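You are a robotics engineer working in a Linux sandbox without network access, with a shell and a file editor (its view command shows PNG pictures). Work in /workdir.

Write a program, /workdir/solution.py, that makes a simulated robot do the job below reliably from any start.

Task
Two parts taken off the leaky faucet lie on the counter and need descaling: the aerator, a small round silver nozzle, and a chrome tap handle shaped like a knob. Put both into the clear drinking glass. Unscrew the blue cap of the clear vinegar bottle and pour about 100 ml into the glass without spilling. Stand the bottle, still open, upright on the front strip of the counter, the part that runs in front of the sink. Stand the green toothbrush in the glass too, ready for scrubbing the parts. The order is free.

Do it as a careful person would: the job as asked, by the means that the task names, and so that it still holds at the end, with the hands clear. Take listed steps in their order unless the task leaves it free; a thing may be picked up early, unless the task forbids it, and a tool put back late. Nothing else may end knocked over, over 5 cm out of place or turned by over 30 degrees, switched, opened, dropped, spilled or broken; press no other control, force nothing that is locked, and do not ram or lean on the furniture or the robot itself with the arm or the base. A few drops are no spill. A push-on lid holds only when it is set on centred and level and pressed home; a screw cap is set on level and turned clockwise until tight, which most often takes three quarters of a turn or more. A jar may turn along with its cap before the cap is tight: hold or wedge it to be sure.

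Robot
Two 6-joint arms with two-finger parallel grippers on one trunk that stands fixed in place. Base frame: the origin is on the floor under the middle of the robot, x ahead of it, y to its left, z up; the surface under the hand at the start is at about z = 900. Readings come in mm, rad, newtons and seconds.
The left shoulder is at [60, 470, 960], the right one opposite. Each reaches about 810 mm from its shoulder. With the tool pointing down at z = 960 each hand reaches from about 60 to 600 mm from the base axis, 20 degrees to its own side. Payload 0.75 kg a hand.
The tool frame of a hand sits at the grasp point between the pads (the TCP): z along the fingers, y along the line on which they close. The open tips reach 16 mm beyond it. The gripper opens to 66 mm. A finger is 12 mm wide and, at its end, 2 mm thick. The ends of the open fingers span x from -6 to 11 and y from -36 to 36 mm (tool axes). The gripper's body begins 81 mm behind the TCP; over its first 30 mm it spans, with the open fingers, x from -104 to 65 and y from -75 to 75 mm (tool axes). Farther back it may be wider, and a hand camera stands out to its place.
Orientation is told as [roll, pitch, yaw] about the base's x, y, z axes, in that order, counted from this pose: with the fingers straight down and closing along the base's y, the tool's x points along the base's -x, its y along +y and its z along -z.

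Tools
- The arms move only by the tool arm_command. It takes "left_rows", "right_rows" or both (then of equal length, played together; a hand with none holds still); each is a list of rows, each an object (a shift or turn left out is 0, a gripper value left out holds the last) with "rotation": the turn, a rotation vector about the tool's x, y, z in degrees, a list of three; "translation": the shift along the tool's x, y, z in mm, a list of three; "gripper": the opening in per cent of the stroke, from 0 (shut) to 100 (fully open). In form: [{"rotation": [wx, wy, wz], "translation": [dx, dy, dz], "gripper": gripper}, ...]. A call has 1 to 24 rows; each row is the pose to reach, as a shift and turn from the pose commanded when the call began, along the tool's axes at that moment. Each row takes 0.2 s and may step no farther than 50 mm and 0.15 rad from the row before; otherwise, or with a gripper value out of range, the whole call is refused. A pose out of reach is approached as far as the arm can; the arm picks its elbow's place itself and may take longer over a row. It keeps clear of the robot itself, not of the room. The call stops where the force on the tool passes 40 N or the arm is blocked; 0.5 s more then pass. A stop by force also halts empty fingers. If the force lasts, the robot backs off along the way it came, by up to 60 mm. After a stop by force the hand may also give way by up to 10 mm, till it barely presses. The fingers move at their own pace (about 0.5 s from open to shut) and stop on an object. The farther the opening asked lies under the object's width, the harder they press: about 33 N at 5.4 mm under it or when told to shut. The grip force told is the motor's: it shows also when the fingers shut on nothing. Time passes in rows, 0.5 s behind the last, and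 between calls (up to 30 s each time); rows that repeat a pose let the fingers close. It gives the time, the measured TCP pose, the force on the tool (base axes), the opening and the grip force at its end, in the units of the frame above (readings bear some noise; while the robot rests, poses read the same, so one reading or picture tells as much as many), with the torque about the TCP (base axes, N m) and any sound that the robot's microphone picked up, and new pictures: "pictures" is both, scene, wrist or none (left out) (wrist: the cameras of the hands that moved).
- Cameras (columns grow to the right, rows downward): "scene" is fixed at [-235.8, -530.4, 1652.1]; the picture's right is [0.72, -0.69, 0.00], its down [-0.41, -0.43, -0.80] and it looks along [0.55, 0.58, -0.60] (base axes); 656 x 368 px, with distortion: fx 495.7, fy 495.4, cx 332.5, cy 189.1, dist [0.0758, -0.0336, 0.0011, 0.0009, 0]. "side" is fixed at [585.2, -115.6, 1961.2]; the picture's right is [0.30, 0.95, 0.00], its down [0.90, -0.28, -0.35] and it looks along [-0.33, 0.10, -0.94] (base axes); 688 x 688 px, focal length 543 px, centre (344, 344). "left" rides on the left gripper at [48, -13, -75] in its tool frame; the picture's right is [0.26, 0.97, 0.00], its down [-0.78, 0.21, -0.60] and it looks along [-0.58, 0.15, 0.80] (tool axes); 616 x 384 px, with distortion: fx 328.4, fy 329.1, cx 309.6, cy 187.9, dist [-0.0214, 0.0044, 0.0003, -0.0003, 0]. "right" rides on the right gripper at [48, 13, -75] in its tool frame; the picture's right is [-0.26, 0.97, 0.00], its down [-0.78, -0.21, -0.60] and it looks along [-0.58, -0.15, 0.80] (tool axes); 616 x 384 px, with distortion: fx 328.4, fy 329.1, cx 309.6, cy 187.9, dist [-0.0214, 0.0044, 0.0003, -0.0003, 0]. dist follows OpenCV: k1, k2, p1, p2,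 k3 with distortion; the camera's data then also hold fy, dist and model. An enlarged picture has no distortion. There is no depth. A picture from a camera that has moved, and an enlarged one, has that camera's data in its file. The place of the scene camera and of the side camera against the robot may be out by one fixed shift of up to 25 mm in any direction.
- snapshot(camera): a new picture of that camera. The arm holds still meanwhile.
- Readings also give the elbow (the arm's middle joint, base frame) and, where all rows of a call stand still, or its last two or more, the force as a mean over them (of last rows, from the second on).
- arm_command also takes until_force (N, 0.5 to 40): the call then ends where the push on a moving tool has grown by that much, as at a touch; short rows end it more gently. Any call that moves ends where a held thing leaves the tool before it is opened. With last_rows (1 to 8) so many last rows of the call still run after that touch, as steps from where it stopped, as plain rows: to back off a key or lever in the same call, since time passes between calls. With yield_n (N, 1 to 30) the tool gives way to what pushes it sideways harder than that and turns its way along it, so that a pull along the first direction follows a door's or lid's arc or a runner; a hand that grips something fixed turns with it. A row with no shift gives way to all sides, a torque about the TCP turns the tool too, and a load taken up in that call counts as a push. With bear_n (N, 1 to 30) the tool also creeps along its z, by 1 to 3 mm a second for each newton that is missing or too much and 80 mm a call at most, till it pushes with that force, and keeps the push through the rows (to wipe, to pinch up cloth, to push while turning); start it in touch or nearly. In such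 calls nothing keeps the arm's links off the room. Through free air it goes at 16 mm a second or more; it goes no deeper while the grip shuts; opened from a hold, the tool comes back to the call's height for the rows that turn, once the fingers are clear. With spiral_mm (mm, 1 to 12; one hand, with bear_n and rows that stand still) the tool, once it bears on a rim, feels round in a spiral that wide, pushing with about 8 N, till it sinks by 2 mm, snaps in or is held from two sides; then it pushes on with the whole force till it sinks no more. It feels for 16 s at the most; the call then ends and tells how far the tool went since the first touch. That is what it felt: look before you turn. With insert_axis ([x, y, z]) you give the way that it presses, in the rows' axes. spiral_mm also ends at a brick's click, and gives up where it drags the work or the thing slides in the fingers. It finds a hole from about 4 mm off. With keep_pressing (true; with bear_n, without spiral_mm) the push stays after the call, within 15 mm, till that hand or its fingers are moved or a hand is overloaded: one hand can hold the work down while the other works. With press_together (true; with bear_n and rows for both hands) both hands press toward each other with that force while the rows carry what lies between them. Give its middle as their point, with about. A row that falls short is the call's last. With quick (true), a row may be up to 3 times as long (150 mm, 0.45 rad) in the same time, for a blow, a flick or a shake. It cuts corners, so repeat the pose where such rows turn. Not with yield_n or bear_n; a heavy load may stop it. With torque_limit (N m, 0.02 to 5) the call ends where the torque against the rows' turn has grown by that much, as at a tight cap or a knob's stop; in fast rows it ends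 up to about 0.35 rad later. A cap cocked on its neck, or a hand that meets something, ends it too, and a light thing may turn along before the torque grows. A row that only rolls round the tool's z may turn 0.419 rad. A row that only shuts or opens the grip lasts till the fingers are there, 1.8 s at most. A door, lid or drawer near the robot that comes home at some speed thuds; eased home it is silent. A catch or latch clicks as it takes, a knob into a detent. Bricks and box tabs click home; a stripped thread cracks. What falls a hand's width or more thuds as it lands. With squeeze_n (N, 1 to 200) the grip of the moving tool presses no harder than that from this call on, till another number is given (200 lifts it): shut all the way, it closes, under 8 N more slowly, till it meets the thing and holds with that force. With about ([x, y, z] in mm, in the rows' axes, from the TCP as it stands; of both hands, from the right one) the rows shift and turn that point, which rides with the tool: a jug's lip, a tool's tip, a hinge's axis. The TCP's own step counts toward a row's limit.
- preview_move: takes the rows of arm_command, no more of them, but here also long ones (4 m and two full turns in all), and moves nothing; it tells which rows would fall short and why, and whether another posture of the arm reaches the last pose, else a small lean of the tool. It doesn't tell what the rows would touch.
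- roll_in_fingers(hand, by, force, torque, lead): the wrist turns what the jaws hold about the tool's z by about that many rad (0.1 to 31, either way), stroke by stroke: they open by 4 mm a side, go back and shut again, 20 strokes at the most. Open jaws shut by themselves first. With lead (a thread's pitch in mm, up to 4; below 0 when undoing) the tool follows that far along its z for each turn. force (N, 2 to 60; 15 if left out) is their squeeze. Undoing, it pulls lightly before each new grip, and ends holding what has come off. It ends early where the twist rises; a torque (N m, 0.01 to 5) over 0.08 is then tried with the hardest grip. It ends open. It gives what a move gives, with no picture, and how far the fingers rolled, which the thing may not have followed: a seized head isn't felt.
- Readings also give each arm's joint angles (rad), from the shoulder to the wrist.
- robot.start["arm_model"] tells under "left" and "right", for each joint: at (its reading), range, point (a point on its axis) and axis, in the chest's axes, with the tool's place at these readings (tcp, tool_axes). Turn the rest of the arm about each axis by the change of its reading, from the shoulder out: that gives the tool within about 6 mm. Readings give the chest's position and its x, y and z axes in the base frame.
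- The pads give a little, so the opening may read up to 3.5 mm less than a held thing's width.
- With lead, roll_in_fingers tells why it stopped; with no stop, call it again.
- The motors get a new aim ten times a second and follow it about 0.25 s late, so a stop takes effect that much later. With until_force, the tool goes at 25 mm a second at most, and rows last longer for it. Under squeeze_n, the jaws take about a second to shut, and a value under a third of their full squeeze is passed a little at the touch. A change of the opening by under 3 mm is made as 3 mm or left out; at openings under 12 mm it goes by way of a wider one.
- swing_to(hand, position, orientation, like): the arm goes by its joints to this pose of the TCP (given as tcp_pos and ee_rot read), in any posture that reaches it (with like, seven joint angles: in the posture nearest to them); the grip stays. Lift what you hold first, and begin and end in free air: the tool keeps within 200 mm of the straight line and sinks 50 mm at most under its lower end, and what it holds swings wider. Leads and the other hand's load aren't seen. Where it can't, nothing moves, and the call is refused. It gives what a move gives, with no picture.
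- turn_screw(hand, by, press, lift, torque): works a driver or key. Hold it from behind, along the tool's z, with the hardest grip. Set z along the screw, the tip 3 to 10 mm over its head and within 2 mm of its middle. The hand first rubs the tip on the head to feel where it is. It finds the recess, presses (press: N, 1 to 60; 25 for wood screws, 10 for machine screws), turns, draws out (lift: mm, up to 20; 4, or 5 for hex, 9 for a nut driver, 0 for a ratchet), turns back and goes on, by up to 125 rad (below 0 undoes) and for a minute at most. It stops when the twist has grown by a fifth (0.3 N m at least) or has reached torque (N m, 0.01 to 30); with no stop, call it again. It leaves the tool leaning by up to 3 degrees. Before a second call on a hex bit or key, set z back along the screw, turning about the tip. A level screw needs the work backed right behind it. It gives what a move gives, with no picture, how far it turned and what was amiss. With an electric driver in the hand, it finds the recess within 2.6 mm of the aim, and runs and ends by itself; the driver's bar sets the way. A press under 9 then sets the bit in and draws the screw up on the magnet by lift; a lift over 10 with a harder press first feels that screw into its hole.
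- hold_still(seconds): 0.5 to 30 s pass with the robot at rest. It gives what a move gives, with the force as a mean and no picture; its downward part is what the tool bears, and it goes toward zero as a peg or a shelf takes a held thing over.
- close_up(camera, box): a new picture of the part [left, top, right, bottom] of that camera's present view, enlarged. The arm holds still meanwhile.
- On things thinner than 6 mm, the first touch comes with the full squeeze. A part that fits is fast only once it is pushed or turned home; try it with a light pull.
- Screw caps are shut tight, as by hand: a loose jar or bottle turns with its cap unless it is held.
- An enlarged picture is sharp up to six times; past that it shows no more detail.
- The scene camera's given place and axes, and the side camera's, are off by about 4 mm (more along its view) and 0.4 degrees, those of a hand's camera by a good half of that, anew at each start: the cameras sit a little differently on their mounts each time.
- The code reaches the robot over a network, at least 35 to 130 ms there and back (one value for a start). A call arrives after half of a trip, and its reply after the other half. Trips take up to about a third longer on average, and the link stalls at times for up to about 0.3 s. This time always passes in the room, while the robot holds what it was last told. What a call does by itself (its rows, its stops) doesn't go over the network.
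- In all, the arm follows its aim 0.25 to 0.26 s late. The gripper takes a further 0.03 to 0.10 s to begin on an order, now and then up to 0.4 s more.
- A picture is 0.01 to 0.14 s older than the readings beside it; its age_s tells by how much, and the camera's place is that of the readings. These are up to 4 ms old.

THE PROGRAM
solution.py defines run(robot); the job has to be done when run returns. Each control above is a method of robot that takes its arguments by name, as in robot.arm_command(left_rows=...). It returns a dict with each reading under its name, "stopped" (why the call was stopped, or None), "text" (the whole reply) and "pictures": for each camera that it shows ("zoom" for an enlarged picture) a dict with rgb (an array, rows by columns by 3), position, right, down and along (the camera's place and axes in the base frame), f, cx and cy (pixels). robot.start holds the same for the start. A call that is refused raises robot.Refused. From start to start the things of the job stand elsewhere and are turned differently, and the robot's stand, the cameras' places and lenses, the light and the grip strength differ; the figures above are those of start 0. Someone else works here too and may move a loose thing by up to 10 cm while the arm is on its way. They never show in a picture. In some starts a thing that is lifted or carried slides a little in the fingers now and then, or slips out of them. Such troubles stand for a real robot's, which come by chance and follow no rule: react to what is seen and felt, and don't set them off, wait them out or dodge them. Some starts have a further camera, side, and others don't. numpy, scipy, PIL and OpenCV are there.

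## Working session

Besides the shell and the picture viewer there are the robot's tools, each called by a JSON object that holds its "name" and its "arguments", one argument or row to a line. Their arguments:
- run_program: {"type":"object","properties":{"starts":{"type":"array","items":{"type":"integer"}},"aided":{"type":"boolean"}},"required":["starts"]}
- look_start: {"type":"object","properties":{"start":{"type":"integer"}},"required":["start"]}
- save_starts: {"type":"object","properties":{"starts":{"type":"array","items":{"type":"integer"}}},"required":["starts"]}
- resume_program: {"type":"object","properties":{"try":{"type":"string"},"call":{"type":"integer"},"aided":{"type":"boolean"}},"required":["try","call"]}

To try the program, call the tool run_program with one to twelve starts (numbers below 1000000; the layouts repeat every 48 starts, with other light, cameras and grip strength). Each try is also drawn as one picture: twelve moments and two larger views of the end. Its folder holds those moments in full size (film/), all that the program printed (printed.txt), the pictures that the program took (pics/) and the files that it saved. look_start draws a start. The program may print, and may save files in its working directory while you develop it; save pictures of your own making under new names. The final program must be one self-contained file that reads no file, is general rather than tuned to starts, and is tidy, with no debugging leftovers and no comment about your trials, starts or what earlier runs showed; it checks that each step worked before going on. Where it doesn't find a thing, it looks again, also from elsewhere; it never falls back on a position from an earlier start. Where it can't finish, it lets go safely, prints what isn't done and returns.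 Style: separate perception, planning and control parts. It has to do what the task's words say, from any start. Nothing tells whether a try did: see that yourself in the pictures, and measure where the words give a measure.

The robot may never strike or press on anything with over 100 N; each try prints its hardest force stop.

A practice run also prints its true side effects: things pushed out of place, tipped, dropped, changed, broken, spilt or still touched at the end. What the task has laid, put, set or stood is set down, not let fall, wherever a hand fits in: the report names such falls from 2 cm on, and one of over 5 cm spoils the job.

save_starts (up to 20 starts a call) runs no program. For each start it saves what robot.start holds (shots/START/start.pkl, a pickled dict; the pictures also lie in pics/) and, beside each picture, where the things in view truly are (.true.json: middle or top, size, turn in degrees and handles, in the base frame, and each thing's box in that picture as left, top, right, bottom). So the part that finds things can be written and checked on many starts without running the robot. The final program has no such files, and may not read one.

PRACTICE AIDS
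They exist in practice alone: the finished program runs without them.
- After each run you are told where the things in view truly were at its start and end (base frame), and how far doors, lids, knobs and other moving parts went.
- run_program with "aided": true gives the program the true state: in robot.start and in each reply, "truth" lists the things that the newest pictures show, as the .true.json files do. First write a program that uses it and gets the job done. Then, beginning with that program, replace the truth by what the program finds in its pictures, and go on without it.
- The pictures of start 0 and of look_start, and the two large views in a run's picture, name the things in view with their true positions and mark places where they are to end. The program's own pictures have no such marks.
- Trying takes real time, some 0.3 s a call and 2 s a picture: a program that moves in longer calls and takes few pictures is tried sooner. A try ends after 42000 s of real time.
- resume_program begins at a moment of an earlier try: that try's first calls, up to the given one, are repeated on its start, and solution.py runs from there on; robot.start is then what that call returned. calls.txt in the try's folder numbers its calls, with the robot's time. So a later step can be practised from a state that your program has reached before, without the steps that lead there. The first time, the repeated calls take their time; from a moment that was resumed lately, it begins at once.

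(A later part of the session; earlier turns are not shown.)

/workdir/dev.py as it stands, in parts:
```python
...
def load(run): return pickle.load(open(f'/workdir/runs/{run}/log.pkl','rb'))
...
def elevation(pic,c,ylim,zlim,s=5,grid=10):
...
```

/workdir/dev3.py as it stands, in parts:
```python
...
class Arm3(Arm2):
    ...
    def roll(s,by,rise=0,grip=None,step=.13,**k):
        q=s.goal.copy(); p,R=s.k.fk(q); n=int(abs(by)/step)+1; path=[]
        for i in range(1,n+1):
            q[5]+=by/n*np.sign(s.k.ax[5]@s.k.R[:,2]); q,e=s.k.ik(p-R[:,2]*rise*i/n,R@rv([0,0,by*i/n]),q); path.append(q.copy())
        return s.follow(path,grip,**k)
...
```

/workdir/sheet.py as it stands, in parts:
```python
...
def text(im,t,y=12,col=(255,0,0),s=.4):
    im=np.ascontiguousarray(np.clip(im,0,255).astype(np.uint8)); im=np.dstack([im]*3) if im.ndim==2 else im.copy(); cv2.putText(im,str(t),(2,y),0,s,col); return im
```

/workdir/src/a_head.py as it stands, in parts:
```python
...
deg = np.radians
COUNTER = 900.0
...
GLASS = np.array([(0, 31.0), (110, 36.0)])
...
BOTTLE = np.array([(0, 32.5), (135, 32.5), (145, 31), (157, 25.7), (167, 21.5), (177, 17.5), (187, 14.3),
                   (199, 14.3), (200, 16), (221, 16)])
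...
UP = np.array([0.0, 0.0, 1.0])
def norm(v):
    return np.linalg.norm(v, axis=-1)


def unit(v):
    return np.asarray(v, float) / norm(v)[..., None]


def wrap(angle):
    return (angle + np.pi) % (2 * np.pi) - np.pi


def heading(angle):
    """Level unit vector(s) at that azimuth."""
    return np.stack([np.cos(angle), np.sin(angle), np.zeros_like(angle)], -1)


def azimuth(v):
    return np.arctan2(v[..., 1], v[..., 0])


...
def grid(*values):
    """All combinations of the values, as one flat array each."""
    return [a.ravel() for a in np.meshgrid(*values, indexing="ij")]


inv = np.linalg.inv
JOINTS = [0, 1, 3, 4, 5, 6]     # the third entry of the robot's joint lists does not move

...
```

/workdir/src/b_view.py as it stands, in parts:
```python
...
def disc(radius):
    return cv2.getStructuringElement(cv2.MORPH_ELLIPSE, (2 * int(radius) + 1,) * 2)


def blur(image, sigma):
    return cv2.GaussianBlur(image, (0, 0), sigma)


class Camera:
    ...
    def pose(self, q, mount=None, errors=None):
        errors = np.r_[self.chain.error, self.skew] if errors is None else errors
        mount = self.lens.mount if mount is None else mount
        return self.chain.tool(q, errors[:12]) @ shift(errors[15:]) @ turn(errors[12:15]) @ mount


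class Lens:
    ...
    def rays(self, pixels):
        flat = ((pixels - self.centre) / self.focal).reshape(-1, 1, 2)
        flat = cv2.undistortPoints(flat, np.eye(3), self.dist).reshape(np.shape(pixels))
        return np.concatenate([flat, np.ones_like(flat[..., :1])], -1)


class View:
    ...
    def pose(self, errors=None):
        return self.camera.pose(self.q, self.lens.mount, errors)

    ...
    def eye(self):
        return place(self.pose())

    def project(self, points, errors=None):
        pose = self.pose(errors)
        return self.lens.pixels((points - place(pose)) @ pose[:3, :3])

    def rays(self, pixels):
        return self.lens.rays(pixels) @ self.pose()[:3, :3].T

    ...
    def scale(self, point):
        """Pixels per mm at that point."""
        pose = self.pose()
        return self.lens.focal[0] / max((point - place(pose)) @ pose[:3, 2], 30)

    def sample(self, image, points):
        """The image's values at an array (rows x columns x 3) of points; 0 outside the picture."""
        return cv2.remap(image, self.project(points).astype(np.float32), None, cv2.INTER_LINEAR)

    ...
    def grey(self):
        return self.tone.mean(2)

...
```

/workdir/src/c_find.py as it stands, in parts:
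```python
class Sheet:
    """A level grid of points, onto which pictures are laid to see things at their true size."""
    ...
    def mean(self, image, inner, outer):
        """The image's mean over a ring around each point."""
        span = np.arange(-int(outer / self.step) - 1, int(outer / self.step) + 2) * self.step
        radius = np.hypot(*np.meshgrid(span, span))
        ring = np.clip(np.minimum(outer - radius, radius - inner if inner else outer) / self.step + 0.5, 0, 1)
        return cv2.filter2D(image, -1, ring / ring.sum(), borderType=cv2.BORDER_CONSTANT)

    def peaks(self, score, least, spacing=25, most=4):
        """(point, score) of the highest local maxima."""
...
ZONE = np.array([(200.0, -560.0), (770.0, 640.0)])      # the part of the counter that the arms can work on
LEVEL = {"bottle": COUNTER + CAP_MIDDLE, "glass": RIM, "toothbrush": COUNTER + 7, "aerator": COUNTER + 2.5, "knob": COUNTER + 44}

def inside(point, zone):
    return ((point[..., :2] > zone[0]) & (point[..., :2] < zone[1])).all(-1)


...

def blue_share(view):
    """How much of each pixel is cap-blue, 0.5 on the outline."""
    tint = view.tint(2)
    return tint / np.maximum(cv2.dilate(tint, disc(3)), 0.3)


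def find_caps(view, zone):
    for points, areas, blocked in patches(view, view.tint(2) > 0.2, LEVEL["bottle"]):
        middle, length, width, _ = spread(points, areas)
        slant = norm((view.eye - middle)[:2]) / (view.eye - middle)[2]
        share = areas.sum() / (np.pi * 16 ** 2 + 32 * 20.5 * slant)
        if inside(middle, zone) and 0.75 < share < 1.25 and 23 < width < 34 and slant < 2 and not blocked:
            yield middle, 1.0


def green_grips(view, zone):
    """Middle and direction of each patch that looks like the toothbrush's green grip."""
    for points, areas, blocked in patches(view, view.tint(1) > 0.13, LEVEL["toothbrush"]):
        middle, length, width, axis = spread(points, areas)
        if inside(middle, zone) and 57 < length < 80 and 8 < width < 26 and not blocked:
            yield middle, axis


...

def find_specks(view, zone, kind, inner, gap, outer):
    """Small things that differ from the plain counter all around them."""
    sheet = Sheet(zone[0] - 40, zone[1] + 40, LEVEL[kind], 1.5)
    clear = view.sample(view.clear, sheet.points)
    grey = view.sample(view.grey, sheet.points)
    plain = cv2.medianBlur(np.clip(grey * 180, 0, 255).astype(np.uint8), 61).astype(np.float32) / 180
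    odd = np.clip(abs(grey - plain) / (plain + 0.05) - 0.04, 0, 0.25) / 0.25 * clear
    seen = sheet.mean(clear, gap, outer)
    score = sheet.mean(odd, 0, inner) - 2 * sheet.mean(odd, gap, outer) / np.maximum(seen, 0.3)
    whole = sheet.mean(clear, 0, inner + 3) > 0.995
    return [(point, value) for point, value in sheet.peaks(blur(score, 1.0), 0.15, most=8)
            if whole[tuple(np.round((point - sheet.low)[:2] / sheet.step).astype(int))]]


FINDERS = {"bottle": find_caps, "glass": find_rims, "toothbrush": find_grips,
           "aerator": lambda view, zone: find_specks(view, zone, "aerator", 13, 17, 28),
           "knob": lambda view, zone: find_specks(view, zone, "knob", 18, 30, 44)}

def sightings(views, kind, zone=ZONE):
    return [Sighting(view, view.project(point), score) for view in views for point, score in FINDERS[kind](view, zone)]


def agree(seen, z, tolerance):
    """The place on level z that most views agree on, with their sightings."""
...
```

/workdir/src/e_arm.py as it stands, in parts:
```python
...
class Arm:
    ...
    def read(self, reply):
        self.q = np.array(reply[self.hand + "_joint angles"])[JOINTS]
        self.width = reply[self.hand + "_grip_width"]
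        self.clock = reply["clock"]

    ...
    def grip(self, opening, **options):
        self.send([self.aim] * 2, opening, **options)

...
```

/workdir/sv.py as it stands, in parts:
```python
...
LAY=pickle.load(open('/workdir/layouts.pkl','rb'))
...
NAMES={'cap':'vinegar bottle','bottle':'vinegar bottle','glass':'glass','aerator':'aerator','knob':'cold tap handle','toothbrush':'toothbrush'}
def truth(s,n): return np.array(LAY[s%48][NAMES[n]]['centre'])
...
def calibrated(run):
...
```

View /workdir/v/a.png

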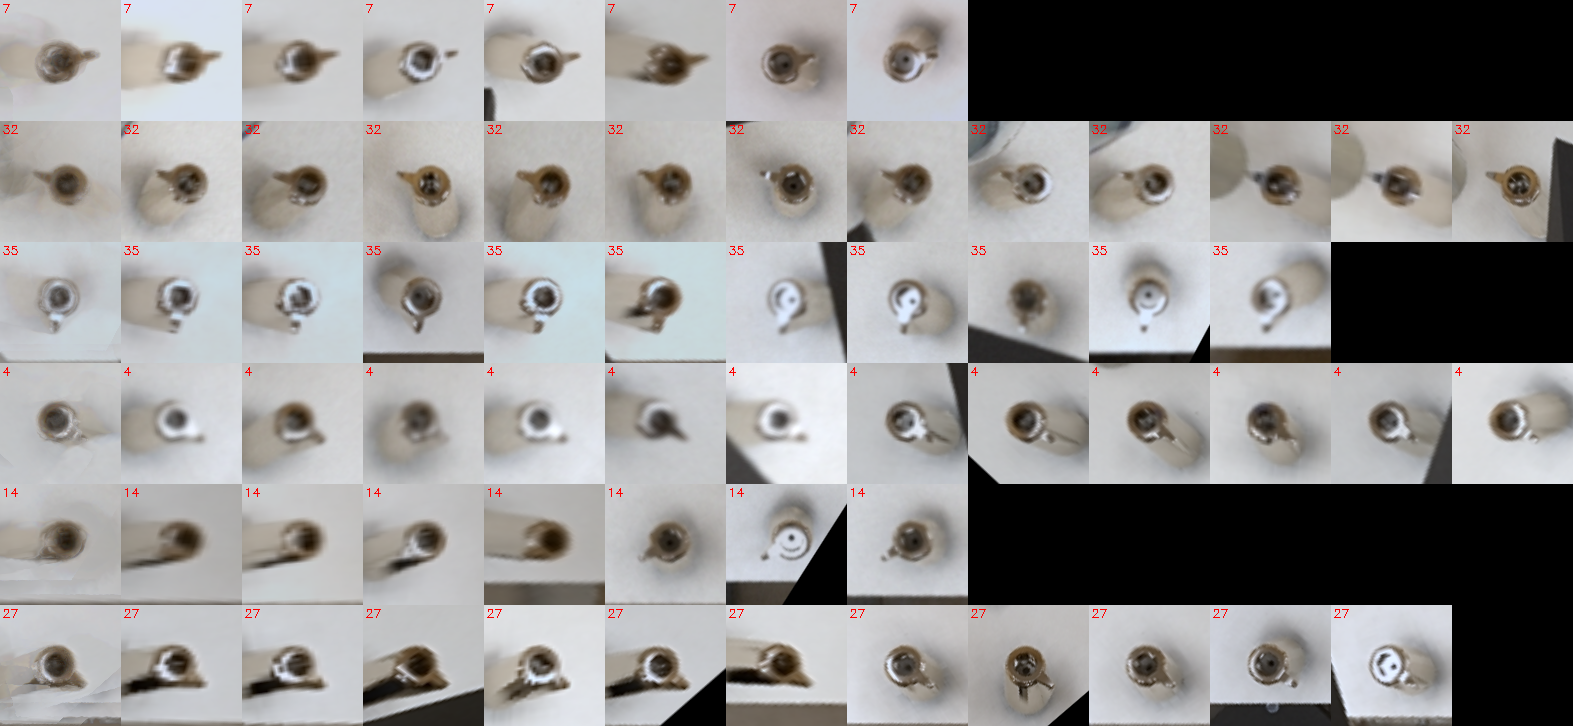

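```bash
cd /workdir && sed -i 's#\[1/.35,1/.35,1/1.2,0,1/.4\]#[1/.35,1/.35,1/1.2,1/1.2,1/.4]#' opt_survey.py && export OMP_NUM_THREADS=1 OPENBLAS_NUM_THREADS=1; cp -r src /tmp/src_bak; (timeout 550 python3 opt_survey.py 0 > o0.txt 2>&1 & timeout 550 python3 opt_survey.py 1 > o1.txt 2>&1; wait; cat o0.txt o1.txt); cat tags.py; python3 tags.py 018_start0 'hover|held|over|after' 4 300
```

```text
err [[0.72 0.66 0.71 0.46 0.66 0.4 ]
 [0.6  0.57 0.74 0.4  0.61 0.35]
 [0.6  0.56 0.82 0.36 0.62 0.53]
 [0.92 0.86 1.01 0.31 0.59 0.59]
 [0.84 0.83 1.   0.31 0.57 0.58]
 [0.64 0.53 0.93 0.33 0.58 0.61]] worst 2.357295144298363 cover [ 0  0  3 26 54 71 59 54 69 59 43 45 67 73 23 10  8]
8 2.7403978756172136
[55, -10, 50, -10, 50, -160] [ 310. -160. 1497.]
[85, 10, 60, -60, 80, -150] [ 270.  -28. 1267.]
[45, -20, 70, -40, 90, -120] [ 350. -362. 1338.]
[55, -5, 40, 30, 75, 120] [ 194. -110. 1456.]
[30, -20, 95, 25, 45, 130] [ 388. -212. 1253.]
[0, -25, 45, 30, 100, 135] [ 238. -372. 1448.]
[55, -25, 55, -5, 80, 150] [ 226. -263. 1449.]
[5, 10, 45, 50, 75, 155] [ 515. -282. 1345.]
err [[0.66 0.57 0.7  0.44 0.65 0.38]
 [0.45 0.5  0.72 0.37 0.6  0.34]
 [0.55 0.5  0.79 0.34 0.6  0.52]
 [0.88 0.85 0.95 0.29 0.57 0.58]
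 [0.79 0.79 0.95 0.29 0.56 0.57]
 [0.54 0.49 0.88 0.3  0.57 0.6 ]] worst 2.3947368649698655 cover [ 0  1 12 22 67 71 67 60 99 95 52 23 38 36 21]
8 2.653031437948034
[85, 0, 65, -75, 100, -140] [ 277. -166. 1326.]
[85, -20, 105, -65, 60, -140] [ 248. -127. 1224.]
[40, -15, 50, -25, 90, -130] [ 344. -342. 1407.]
[-10, -45, 90, 40, 80, 120] [ 253. -376. 1344.]
[-5, 20, 40, 60, 100, 130] [ 511. -338. 1269.]
[30, 15, 60, 55, 55, 135] [ 478.  -74. 1251.]
[-10, -15, 40, 75, 75, 145] [ 264. -317. 1563.]
[65, -5, 50, -10, 65, 155] [ 271.  -93. 1410.]
import sys,re; from dev import *; import cv2
# tags.py run regex ncols H
L=load(sys.argv[1]); n=int(sys.argv[3]); H=int(sys.argv[4]); ims=[]
for e in L:
    if re.fullmatch(sys.argv[2],e['tag']):
        for p in e['pictures'].values():
            im=bgr(p); s=H/im.shape[0]; im=cv2.resize(im,None,fx=s,fy=s,interpolation=cv2.INTER_AREA if s<1 else cv2.INTER_CUBIC)[:H]; cv2.putText(im,e['tag'],(3,16),0,.6,(0,0,255),2); ims.append(im)
rows=[np.hstack(ims[i:i+n]) for i in range(0,len(ims),n)]; W=max(r.shape[1] for r in rows)
cv2.imwrite('v/a.png',np.vstack([np.pad(r,((0,0),(0,W-r.shape[1]),(0,0))) for r in rows]))
```

View /workdir/v/a.png

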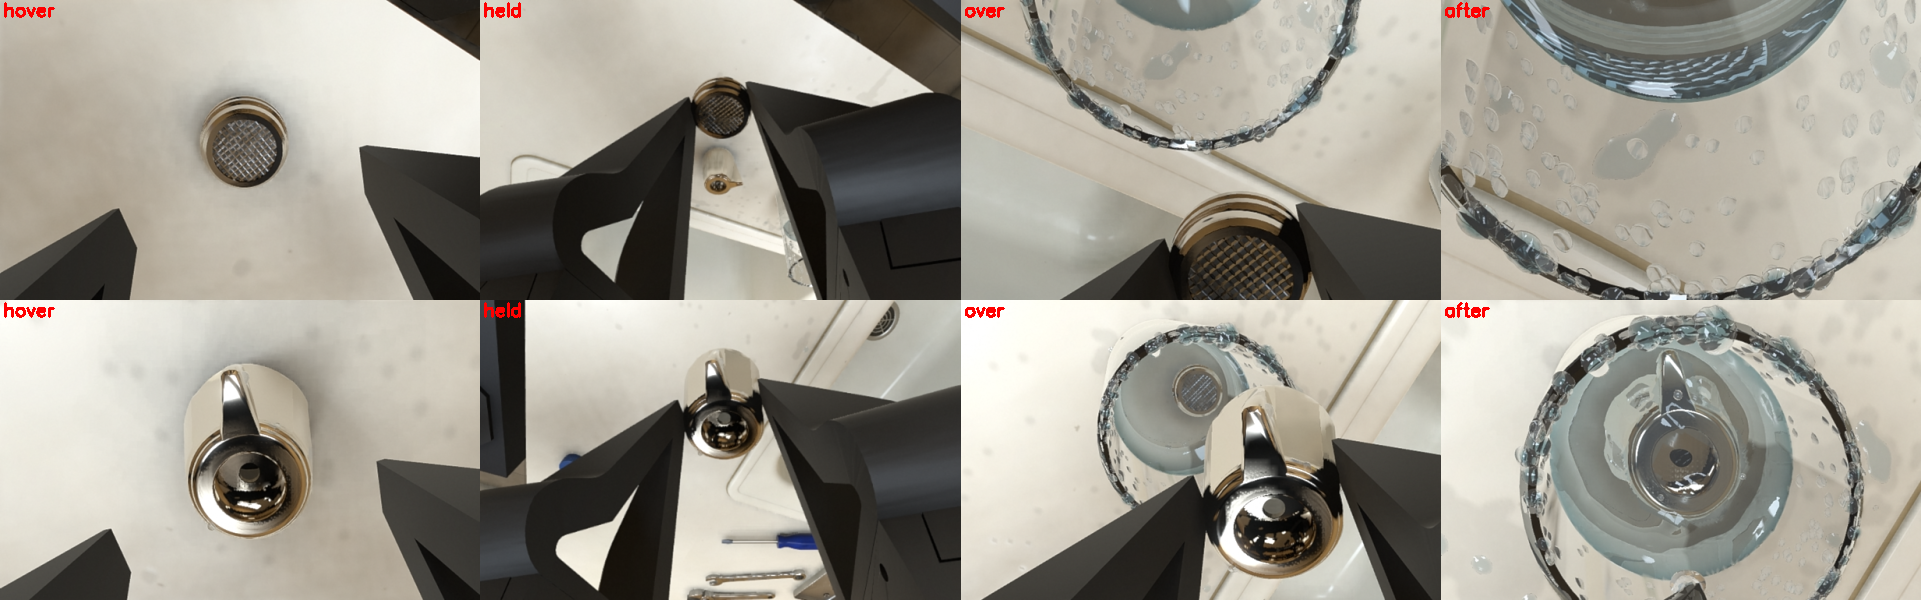

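```bash
cd /workdir && cat >> src/b_view.py <<'EOF'

    @cached_property
    def odd(self):
        """How far each pixel's colour is off that of the plain counter around it, as a share."""
        small = cv2.resize(self.tone, None, fx=0.25, fy=0.25, interpolation=cv2.INTER_AREA)
        clear = cv2.resize(self.clear, small.shape[1::-1], interpolation=cv2.INTER_AREA) > 0.99
        ray = self.rays(self.lens.size / 2)
        sigma = 7 * self.lens.focal[0] * max(-ray[2], 0.4) / (self.eye[2] - COUNTER)
        plain = np.ones_like(small)
        for limit in (0.35, 0.15, 0.08):
            weight = (clear & (abs(small / plain - 1).max(2) < limit)).astype(np.float32)[..., None]
            plain = (blur(small * weight, sigma) + 0.01 * plain) / (blur(weight, sigma)[..., None] + 0.01)
        return abs(blur(self.tone, 0.6) / cv2.resize(plain, self.grey.shape[::-1]) - 1).max(2)

    def past(self, outlines):
        """`clear`, less what lies behind the bodies with these outline points."""
        clear = self.clear.copy()
        for points in outlines:
            if ((points - self.eye) @ self.pose()[:3, 2]).min() > 20:
                cv2.fillConvexPoly(clear, cv2.convexHull(self.project(points).astype(np.int32)), 0)
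        return clear
EOF
python3 - <<'EOF'
s=open('/workdir/src/c_find.py').read()
a=s.index('def find_specks'); b=s.index('def sightings')
s=s[:a]+'''FINDERS = {"bottle": find_caps, "glass": find_rims, "toothbrush": find_grips}


def fuse(views, sheet, outlines):
    """How odd each point of the sheet looks on average, and the weight of the views that show it."""
    total, weights = np.zeros((2, *sheet.points.shape[:2]), np.float32)
    for view in views:
        steep = unit(view.eye - sheet.points)[..., 2].astype(np.float32)
        weight = view.sample(view.past(outlines), sheet.points) * np.clip(steep, 0, 1) ** 2
        total += weight * view.sample(np.clip(view.odd - 0.06, 0, 0.3) / 0.3, sheet.points)
        weights += weight
    return total / (weights + 0.1), weights


def find_parts(views, kind, zone, outlines, step=1.5):
    """(point, score) of the places that look like the aerator or the knob's top."""
    inner, gap, outer = {"aerator": (12.5, 16, 26), "knob": (15, 23, 36)}[kind]
    sheet = Sheet(zone[0] - outer, zone[1] + outer, LEVEL[kind], step)
    odd, weights = fuse(views, sheet, outlines)
    shown = np.minimum(weights / 0.3, 1)
    around = sheet.mean(odd * shown, gap, outer) / np.maximum(sheet.mean(shown, gap, outer), 0.3)
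    score = blur(sheet.mean(odd, 0, inner) - 1.3 * around, 1.5 / step)
    return [(point, value) for point, value in sheet.peaks(score, 0.1, most=8) if inside(point, zone)]


def fin_direction(views, top, outlines):
    """The azimuth in which the knob's pointer stands out from its top."""
    angles, radii = np.meshgrid(np.arange(72) * deg(5), np.arange(19.0, 28), indexing="ij")
    points = top + heading(angles) * radii[..., None]
    total, weights = np.zeros((2, 72))
    for view in views:
        tone = view.sample(blur(view.tone, max(0.5, view.scale(top))), points)
        ridge = abs(2 * tone - np.roll(tone, 4, 0) - np.roll(tone, -4, 0)).max(2)
        shown = ndimage.minimum_filter1d(view.sample(view.past(outlines), points).min(1), 11, mode="wrap")
        weight = shown * unit(view.eye - top)[2] ** 4
        total += weight * np.minimum(ridge, 0.6).mean(1)
        weights += weight
    return deg(5) * ndimage.gaussian_filter1d(total / (weights + 0.3), 1.5, mode="wrap").argmax()


def brush_direction(seen, grip, outlines):
    """The azimuth from the toothbrush's green grip to its head."""
    axes = [axis for s in seen for _, axis in green_grips(s.view, grip[:2] + [[-8], [8]])]
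    angle = np.angle(np.exp(2j * azimuth(np.array(axes))).sum()) / 2
    reach, across = np.meshgrid(np.arange(66.0, 130, 2), np.arange(-24.0, 25, 2), indexing="ij")
    strength = []
    for toward in (angle, angle + np.pi):
        points = grip + heading(toward) * reach[..., None] + heading(toward + np.pi / 2) * across[..., None]
        odd = sum(s.view.sample(np.minimum(s.view.odd, 0.3) * s.view.past(outlines), points) for s in seen)
        strength.append(odd[abs(across) < 9].mean() - odd[abs(across) > 15].mean())
    return angle + np.pi * (strength[1] > strength[0])


def find_edge(views):
    """The x of the counter's front edge."""
    sheet = Sheet((150, -450), (560, 450), COUNTER, 3.0)
    bright = sum(view.sample((view.grey > 0.6) * view.clear, sheet.points) for view in views)
    rise = np.diff(np.median(bright, 1))
    return sheet.points[ndimage.gaussian_filter1d(rise, 1).argmax(), 0, 0] - 1.5


def find_clutter(views, edge, outlines):
    """Points (n x 3) of whatever else stands on the counter: no view sees plain counter through them."""
    found, standing = [], True
    masks = [(view, view.past(outlines), cv2.erode((view.odd < 0.13).astype(np.float32), disc(1))) for view in views]
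    for z in COUNTER + np.arange(5, 160, 10):
        sheet = Sheet((edge + 10, ZONE[0, 1]), ZONE[1] + 60, z, 8.0)
        shown = sum(view.sample(clear, sheet.points) for view, clear, _ in masks)
        free = sum(view.sample(clear * plain, sheet.points) for view, clear, plain in masks)
        standing = (shown > 1.5) & (free < 0.25 * shown) & standing
        found.append(sheet.points[standing & (ndimage.uniform_filter(standing * 9.0, 3) > 3.5)])
        standing = ndimage.binary_dilation(standing)
    return np.vstack(found)


'''+s[b:]
s=s.replace('"aerator": COUNTER + 2.5, "knob": COUNTER + 44','"aerator": COUNTER + 5, "knob": COUNTER + 46')
a=s.index('def blue_share'); b=s.index('def find_caps'); s=s[:a]+s[b:]
open('/workdir/src/c_find.py','w').write(s)
s=open('/workdir/src/a_head.py').read()
s=s.replace('''inv = np.linalg.inv
''','''def lathe(profile, count=16):
    """Points on a solid of revolution that stands on the origin."""
    height, angle = grid(profile[:, 0], np.arange(count) * 2 * np.pi / count)
    return heading(angle) * np.repeat(profile[:, 1], count)[:, None] + UP * height[:, None]


inv = np.linalg.inv
''')
open('/workdir/src/a_head.py','w').write(s)
EOF
cat > t_parts.py <<'EOF'
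from sv import *
import glob,sys,time
ims=[]
for run in sorted(glob.glob('runs/02[23]_*'))[int(sys.argv[1])::int(sys.argv[2])]:
    run=run[5:]; s=int(run.split('start')[1]); arms,V=calibrated(run); t0=time.time(); L=LAY[s%48]
    P={k:agree(sightings(V,k,truth(s,k)[:2]+[[-90],[90]]),LEVEL[k],8) for k in FINDERS}; t0=time.time()
    O=[lathe(p+[0,4])+[*P[k][0][:2],900] for k,p in(('bottle',BOTTLE),('glass',GLASS))]
    edge=find_edge(V); zone=np.array([(edge+5,-560),(edge+330,400)]); print(run,'edge',edge-L.get('counter front strip',{'top':[0]})['top'][0],end=' | ')
    for k in('aerator','knob'):
        T=truth(s,k); yaw=deg(L[NAMES[k]]['yaw'])
        if k=='knob': T=T-4*heading(yaw)
        F=find_parts(V,k,zone,O); i=np.argmin([norm((p-T)[:2]) for p,_ in F]); o=[f for j,f in enumerate(F) if j!=i][:1]
        print(k[:3],(F[i][0]-T)[:2],'%.2f'%F[i][1],'vs',[(p[:2].round().astype(int).tolist(),round(v,2)) for p,v in o],end=' | ')
    print('fin %.0f'%np.degrees(wrap(fin_direction(V,F[i][0],O)-yaw)),'brush %.1f'%np.degrees(wrap(brush_direction(P['toothbrush'][1],P['toothbrush'][0],O)-deg(L['toothbrush']['yaw']))),end=' ')
    C=find_clutter(V,edge,O); print('t %.1f'%(time.time()-t0)); H=np.zeros((80,160)); np.maximum.at(H,(((C[:,0]-200)//8).astype(int),((C[:,1]+560)//8).astype(int)),C[:,2]-890)
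    ims.append(text(cv2.resize(cv2.applyColorMap(np.clip(H*1.6,0,255).astype(np.uint8),cv2.COLORMAP_JET)[::-1,::-1,::-1]*(H>0)[::-1,::-1,None],None,fx=3,fy=3,interpolation=0),run,col=(255,255,255)))
sheet(ims,3,f'v/p{sys.argv[1]}.png')
EOF
export OMP_NUM_THREADS=1 OPENBLAS_NUM_THREADS=1; (python3 t_parts.py 0 2 > o0.txt 2>&1 & python3 t_parts.py 1 2 > o1.txt 2>&1; wait; cat o0.txt o1.txt)
```

```text
022_start11 edge -139.5 | aer [-0.7 -1.8] 0.83 vs [([416, 390], 0.54)] | kno [-0.7 -0.6] 0.67 vs [([344, -334], 0.34)] | fin -8 brush 1.3 t 2.2
022_start19 edge -140.5 | aer [0.2 2.3] 0.86 vs [([555, 274], 0.55)] | kno [-0.6  0.2] 0.74 vs [([536, 286], 0.4)] | fin -2 brush 0.4 t 2.0
022_start27 edge -141.5 | aer [-1.7 -0.7] 0.86 vs [([420, 164], 0.57)] | kno [-3.  -3.3] 0.56 vs [] | fin -4 brush 0.8 t 2.2
022_start35 edge -140.5 | aer [-2.4 -0.1] 0.82 vs [] | kno [-5.6  1.7] 0.37 vs [] | fin -3 brush 0.8 t 2.1
022_start41 edge -139.5 | aer [-1.4 -1.5] 0.78 vs [([579, 320], 0.52)] | kno [ 0.7 -1.6] 0.65 vs [([476, -349], 0.3)] | fin -8 brush 0.9 t 2.2
022_start53 edge -140.5 | aer [-1.5  0.3] 0.80 vs [([465, 353], 0.55)] | kno [ 1.6 -0.6] 0.62 vs [([433, 332], 0.35)] | fin -3 brush 0.9 t 2.2
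023_start23 edge -137.5 | aer [-0.4 -0.4] 0.75 vs [] | kno [-1.1 -1. ] 0.52 vs [] | fin -4 brush 1.7 t 2.7
023_start35 edge -140.5 | aer [-0.6  0.7] 0.82 vs [] | kno [-1.3  1.4] 0.40 vs [([378, -232], 0.24)] | fin -3 brush 1.3 t 2.6
023_start53 edge -137.5 | aer [-0.3  0.7] 0.81 vs [([466, 351], 0.55)] | kno [3.3 0.3] 0.54 vs [([375, 251], 0.23)] | fin -8 brush 0.9 t 2.8
022_start14 edge -139.5 | aer [-0.4 -1. ] 0.84 vs [([498, 152], 0.55)] | kno [ 1.4 -2. ] 0.61 vs [([456, -408], 0.4)] | fin -3 brush 0.5 t 2.7
022_start23 edge -143.5 | aer [-3.7  0.4] 0.67 vs [] | kno [-4.3 -1.5] 0.56 vs [] | fin -4 brush 1.5 t 2.1
022_start32 edge -139.5 | aer [-1.6 -1.6] 0.77 vs [([396, 319], 0.54)] | kno [-1.7  0.5] 0.65 vs [] | fin -8 brush 0.6 t 2.3
022_start4 edge -139.5 | aer [ 0.2 -1.1] 0.89 vs [([357, 194], 0.55)] | kno [-1.  0.] 0.50 vs [] | fin 0 brush 0.7 t 2.3
022_start46 edge 292.5 | aer [-1.7 -2.8] 0.79 vs [([387, 158], 0.63)] | kno [-3.  -0.5] 0.45 vs [([477, 172], 0.35)] | fin -1 brush 1.1 t 2.1
022_start7 edge -140.5 | aer [-1.4 -1.6] 0.79 vs [([281, 204], 0.54)] | kno [ 1.  -8.1] 0.57 vs [] | fin -149 brush -0.1 t 2.2
023_start32 edge -139.5 | aer [-1.1 -1.4] 0.77 vs [([397, 319], 0.54)] | kno [-0.8 -0. ] 0.64 vs [] | fin -8 brush 0.2 t 2.9
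023_start41 edge -139.5 | aer [-0.8 -0.5] 0.77 vs [([580, 320], 0.53)] | kno [ 2.2 -0.7] 0.62 vs [] | fin -8 brush 0.6 t 2.7
023_start7 edge -140.5 | aer [-0.4 -1.8] 0.81 vs [([282, 204], 0.55)] | kno [ 0.7 -6.5] 0.59 vs [] | fin 1 brush -0.4 t 2.6
```

View /workdir/v/p0.png

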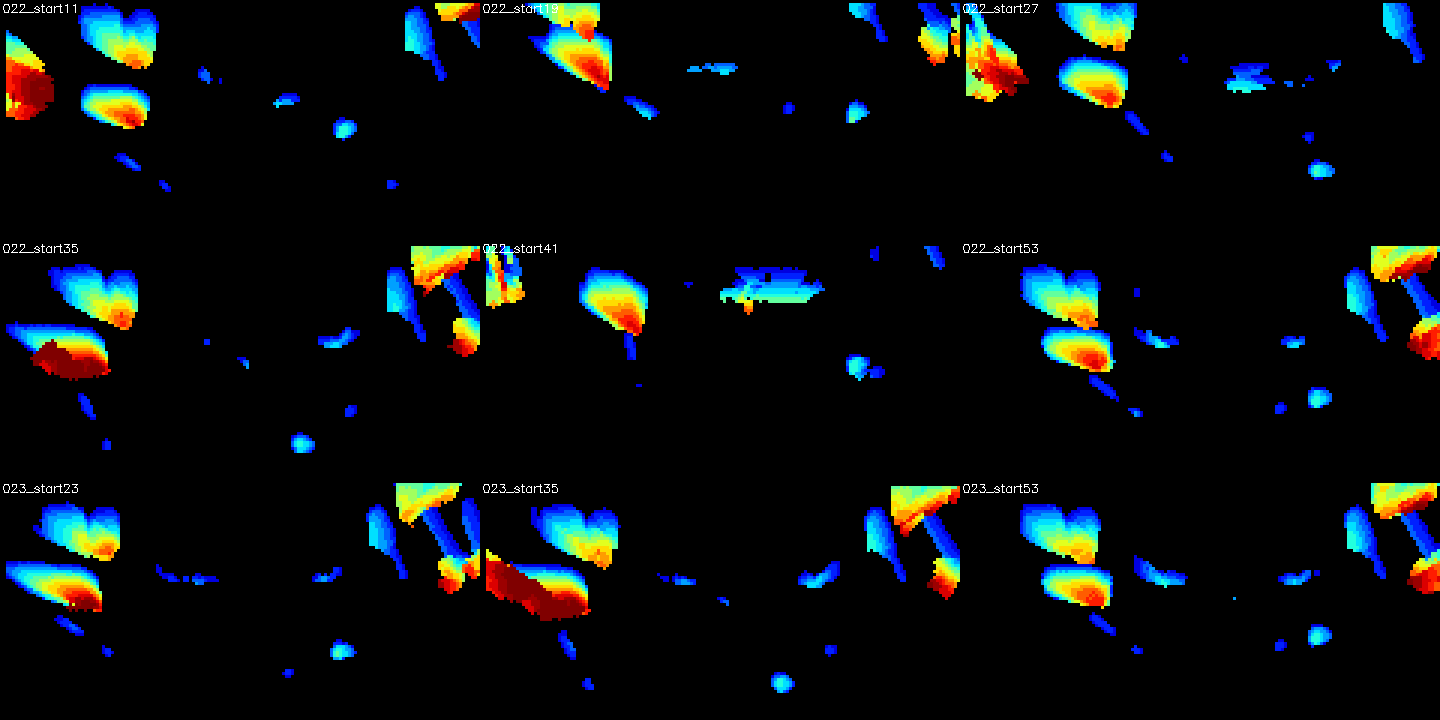

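```bash
cd /workdir && python3 - <<'EOF'
from dev import *; from sheet import *
L=load('019_start0'); print([(e['tag'],round(e.get('tilt',0),1),e['clock']) for e in L if e['pictures'].get('zoom')])
P=[e for e in L if re.match('p\d',e['tag'])] if (re:=__import__('re')) else 0
G=np.array([434,-65,955.]); E=[elevation(e['pictures']['zoom'],G,(-48,48),(895,1030),2.4,0)[...,::-1].astype(np.float32) for e in P]
idx=np.linspace(0,len(E)-1,8).round().astype(int)
sheet([text(E[i],P[i]['tag']) for i in idx]+[128+400*(E[i]/E[0]-1) for i in idx],8)
EOF
```

```text
[('start', 0, 71.2), ('p87.5_0', np.float64(87.2), 73.3), ('p87.5_1', np.float64(87.3), 74.6), ('p87.5_2', np.float64(87.4), 75.9), ('p87.5_3', np.float64(87.4), 77.3), ('p87.5_4', np.float64(87.4), 78.6), ('p87.5_5', np.float64(87.4), 79.9), ('p87.5_6', np.float64(87.4), 81.2), ('p70_0', np.float64(69.3), 84.0), ('p70_1', np.float64(69.3), 85.3), ('p70_2', np.float64(69.3), 86.6), ('top', 0, 86.6)]<stdin>:3: SyntaxWarning: invalid escape sequence '\d'
<stdin>:6: RuntimeWarning: invalid value encountered in divide
<stdin>:6: RuntimeWarning: divide by zero encountered in divide
/workdir/sheet.py:3: RuntimeWarning: invalid value encountered in cast
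  ims=[np.clip(i,0,255).astype(np.uint8) for i in ims]; ims=[np.dstack([i]*3) if i.ndim==2 else i for i in ims]
```

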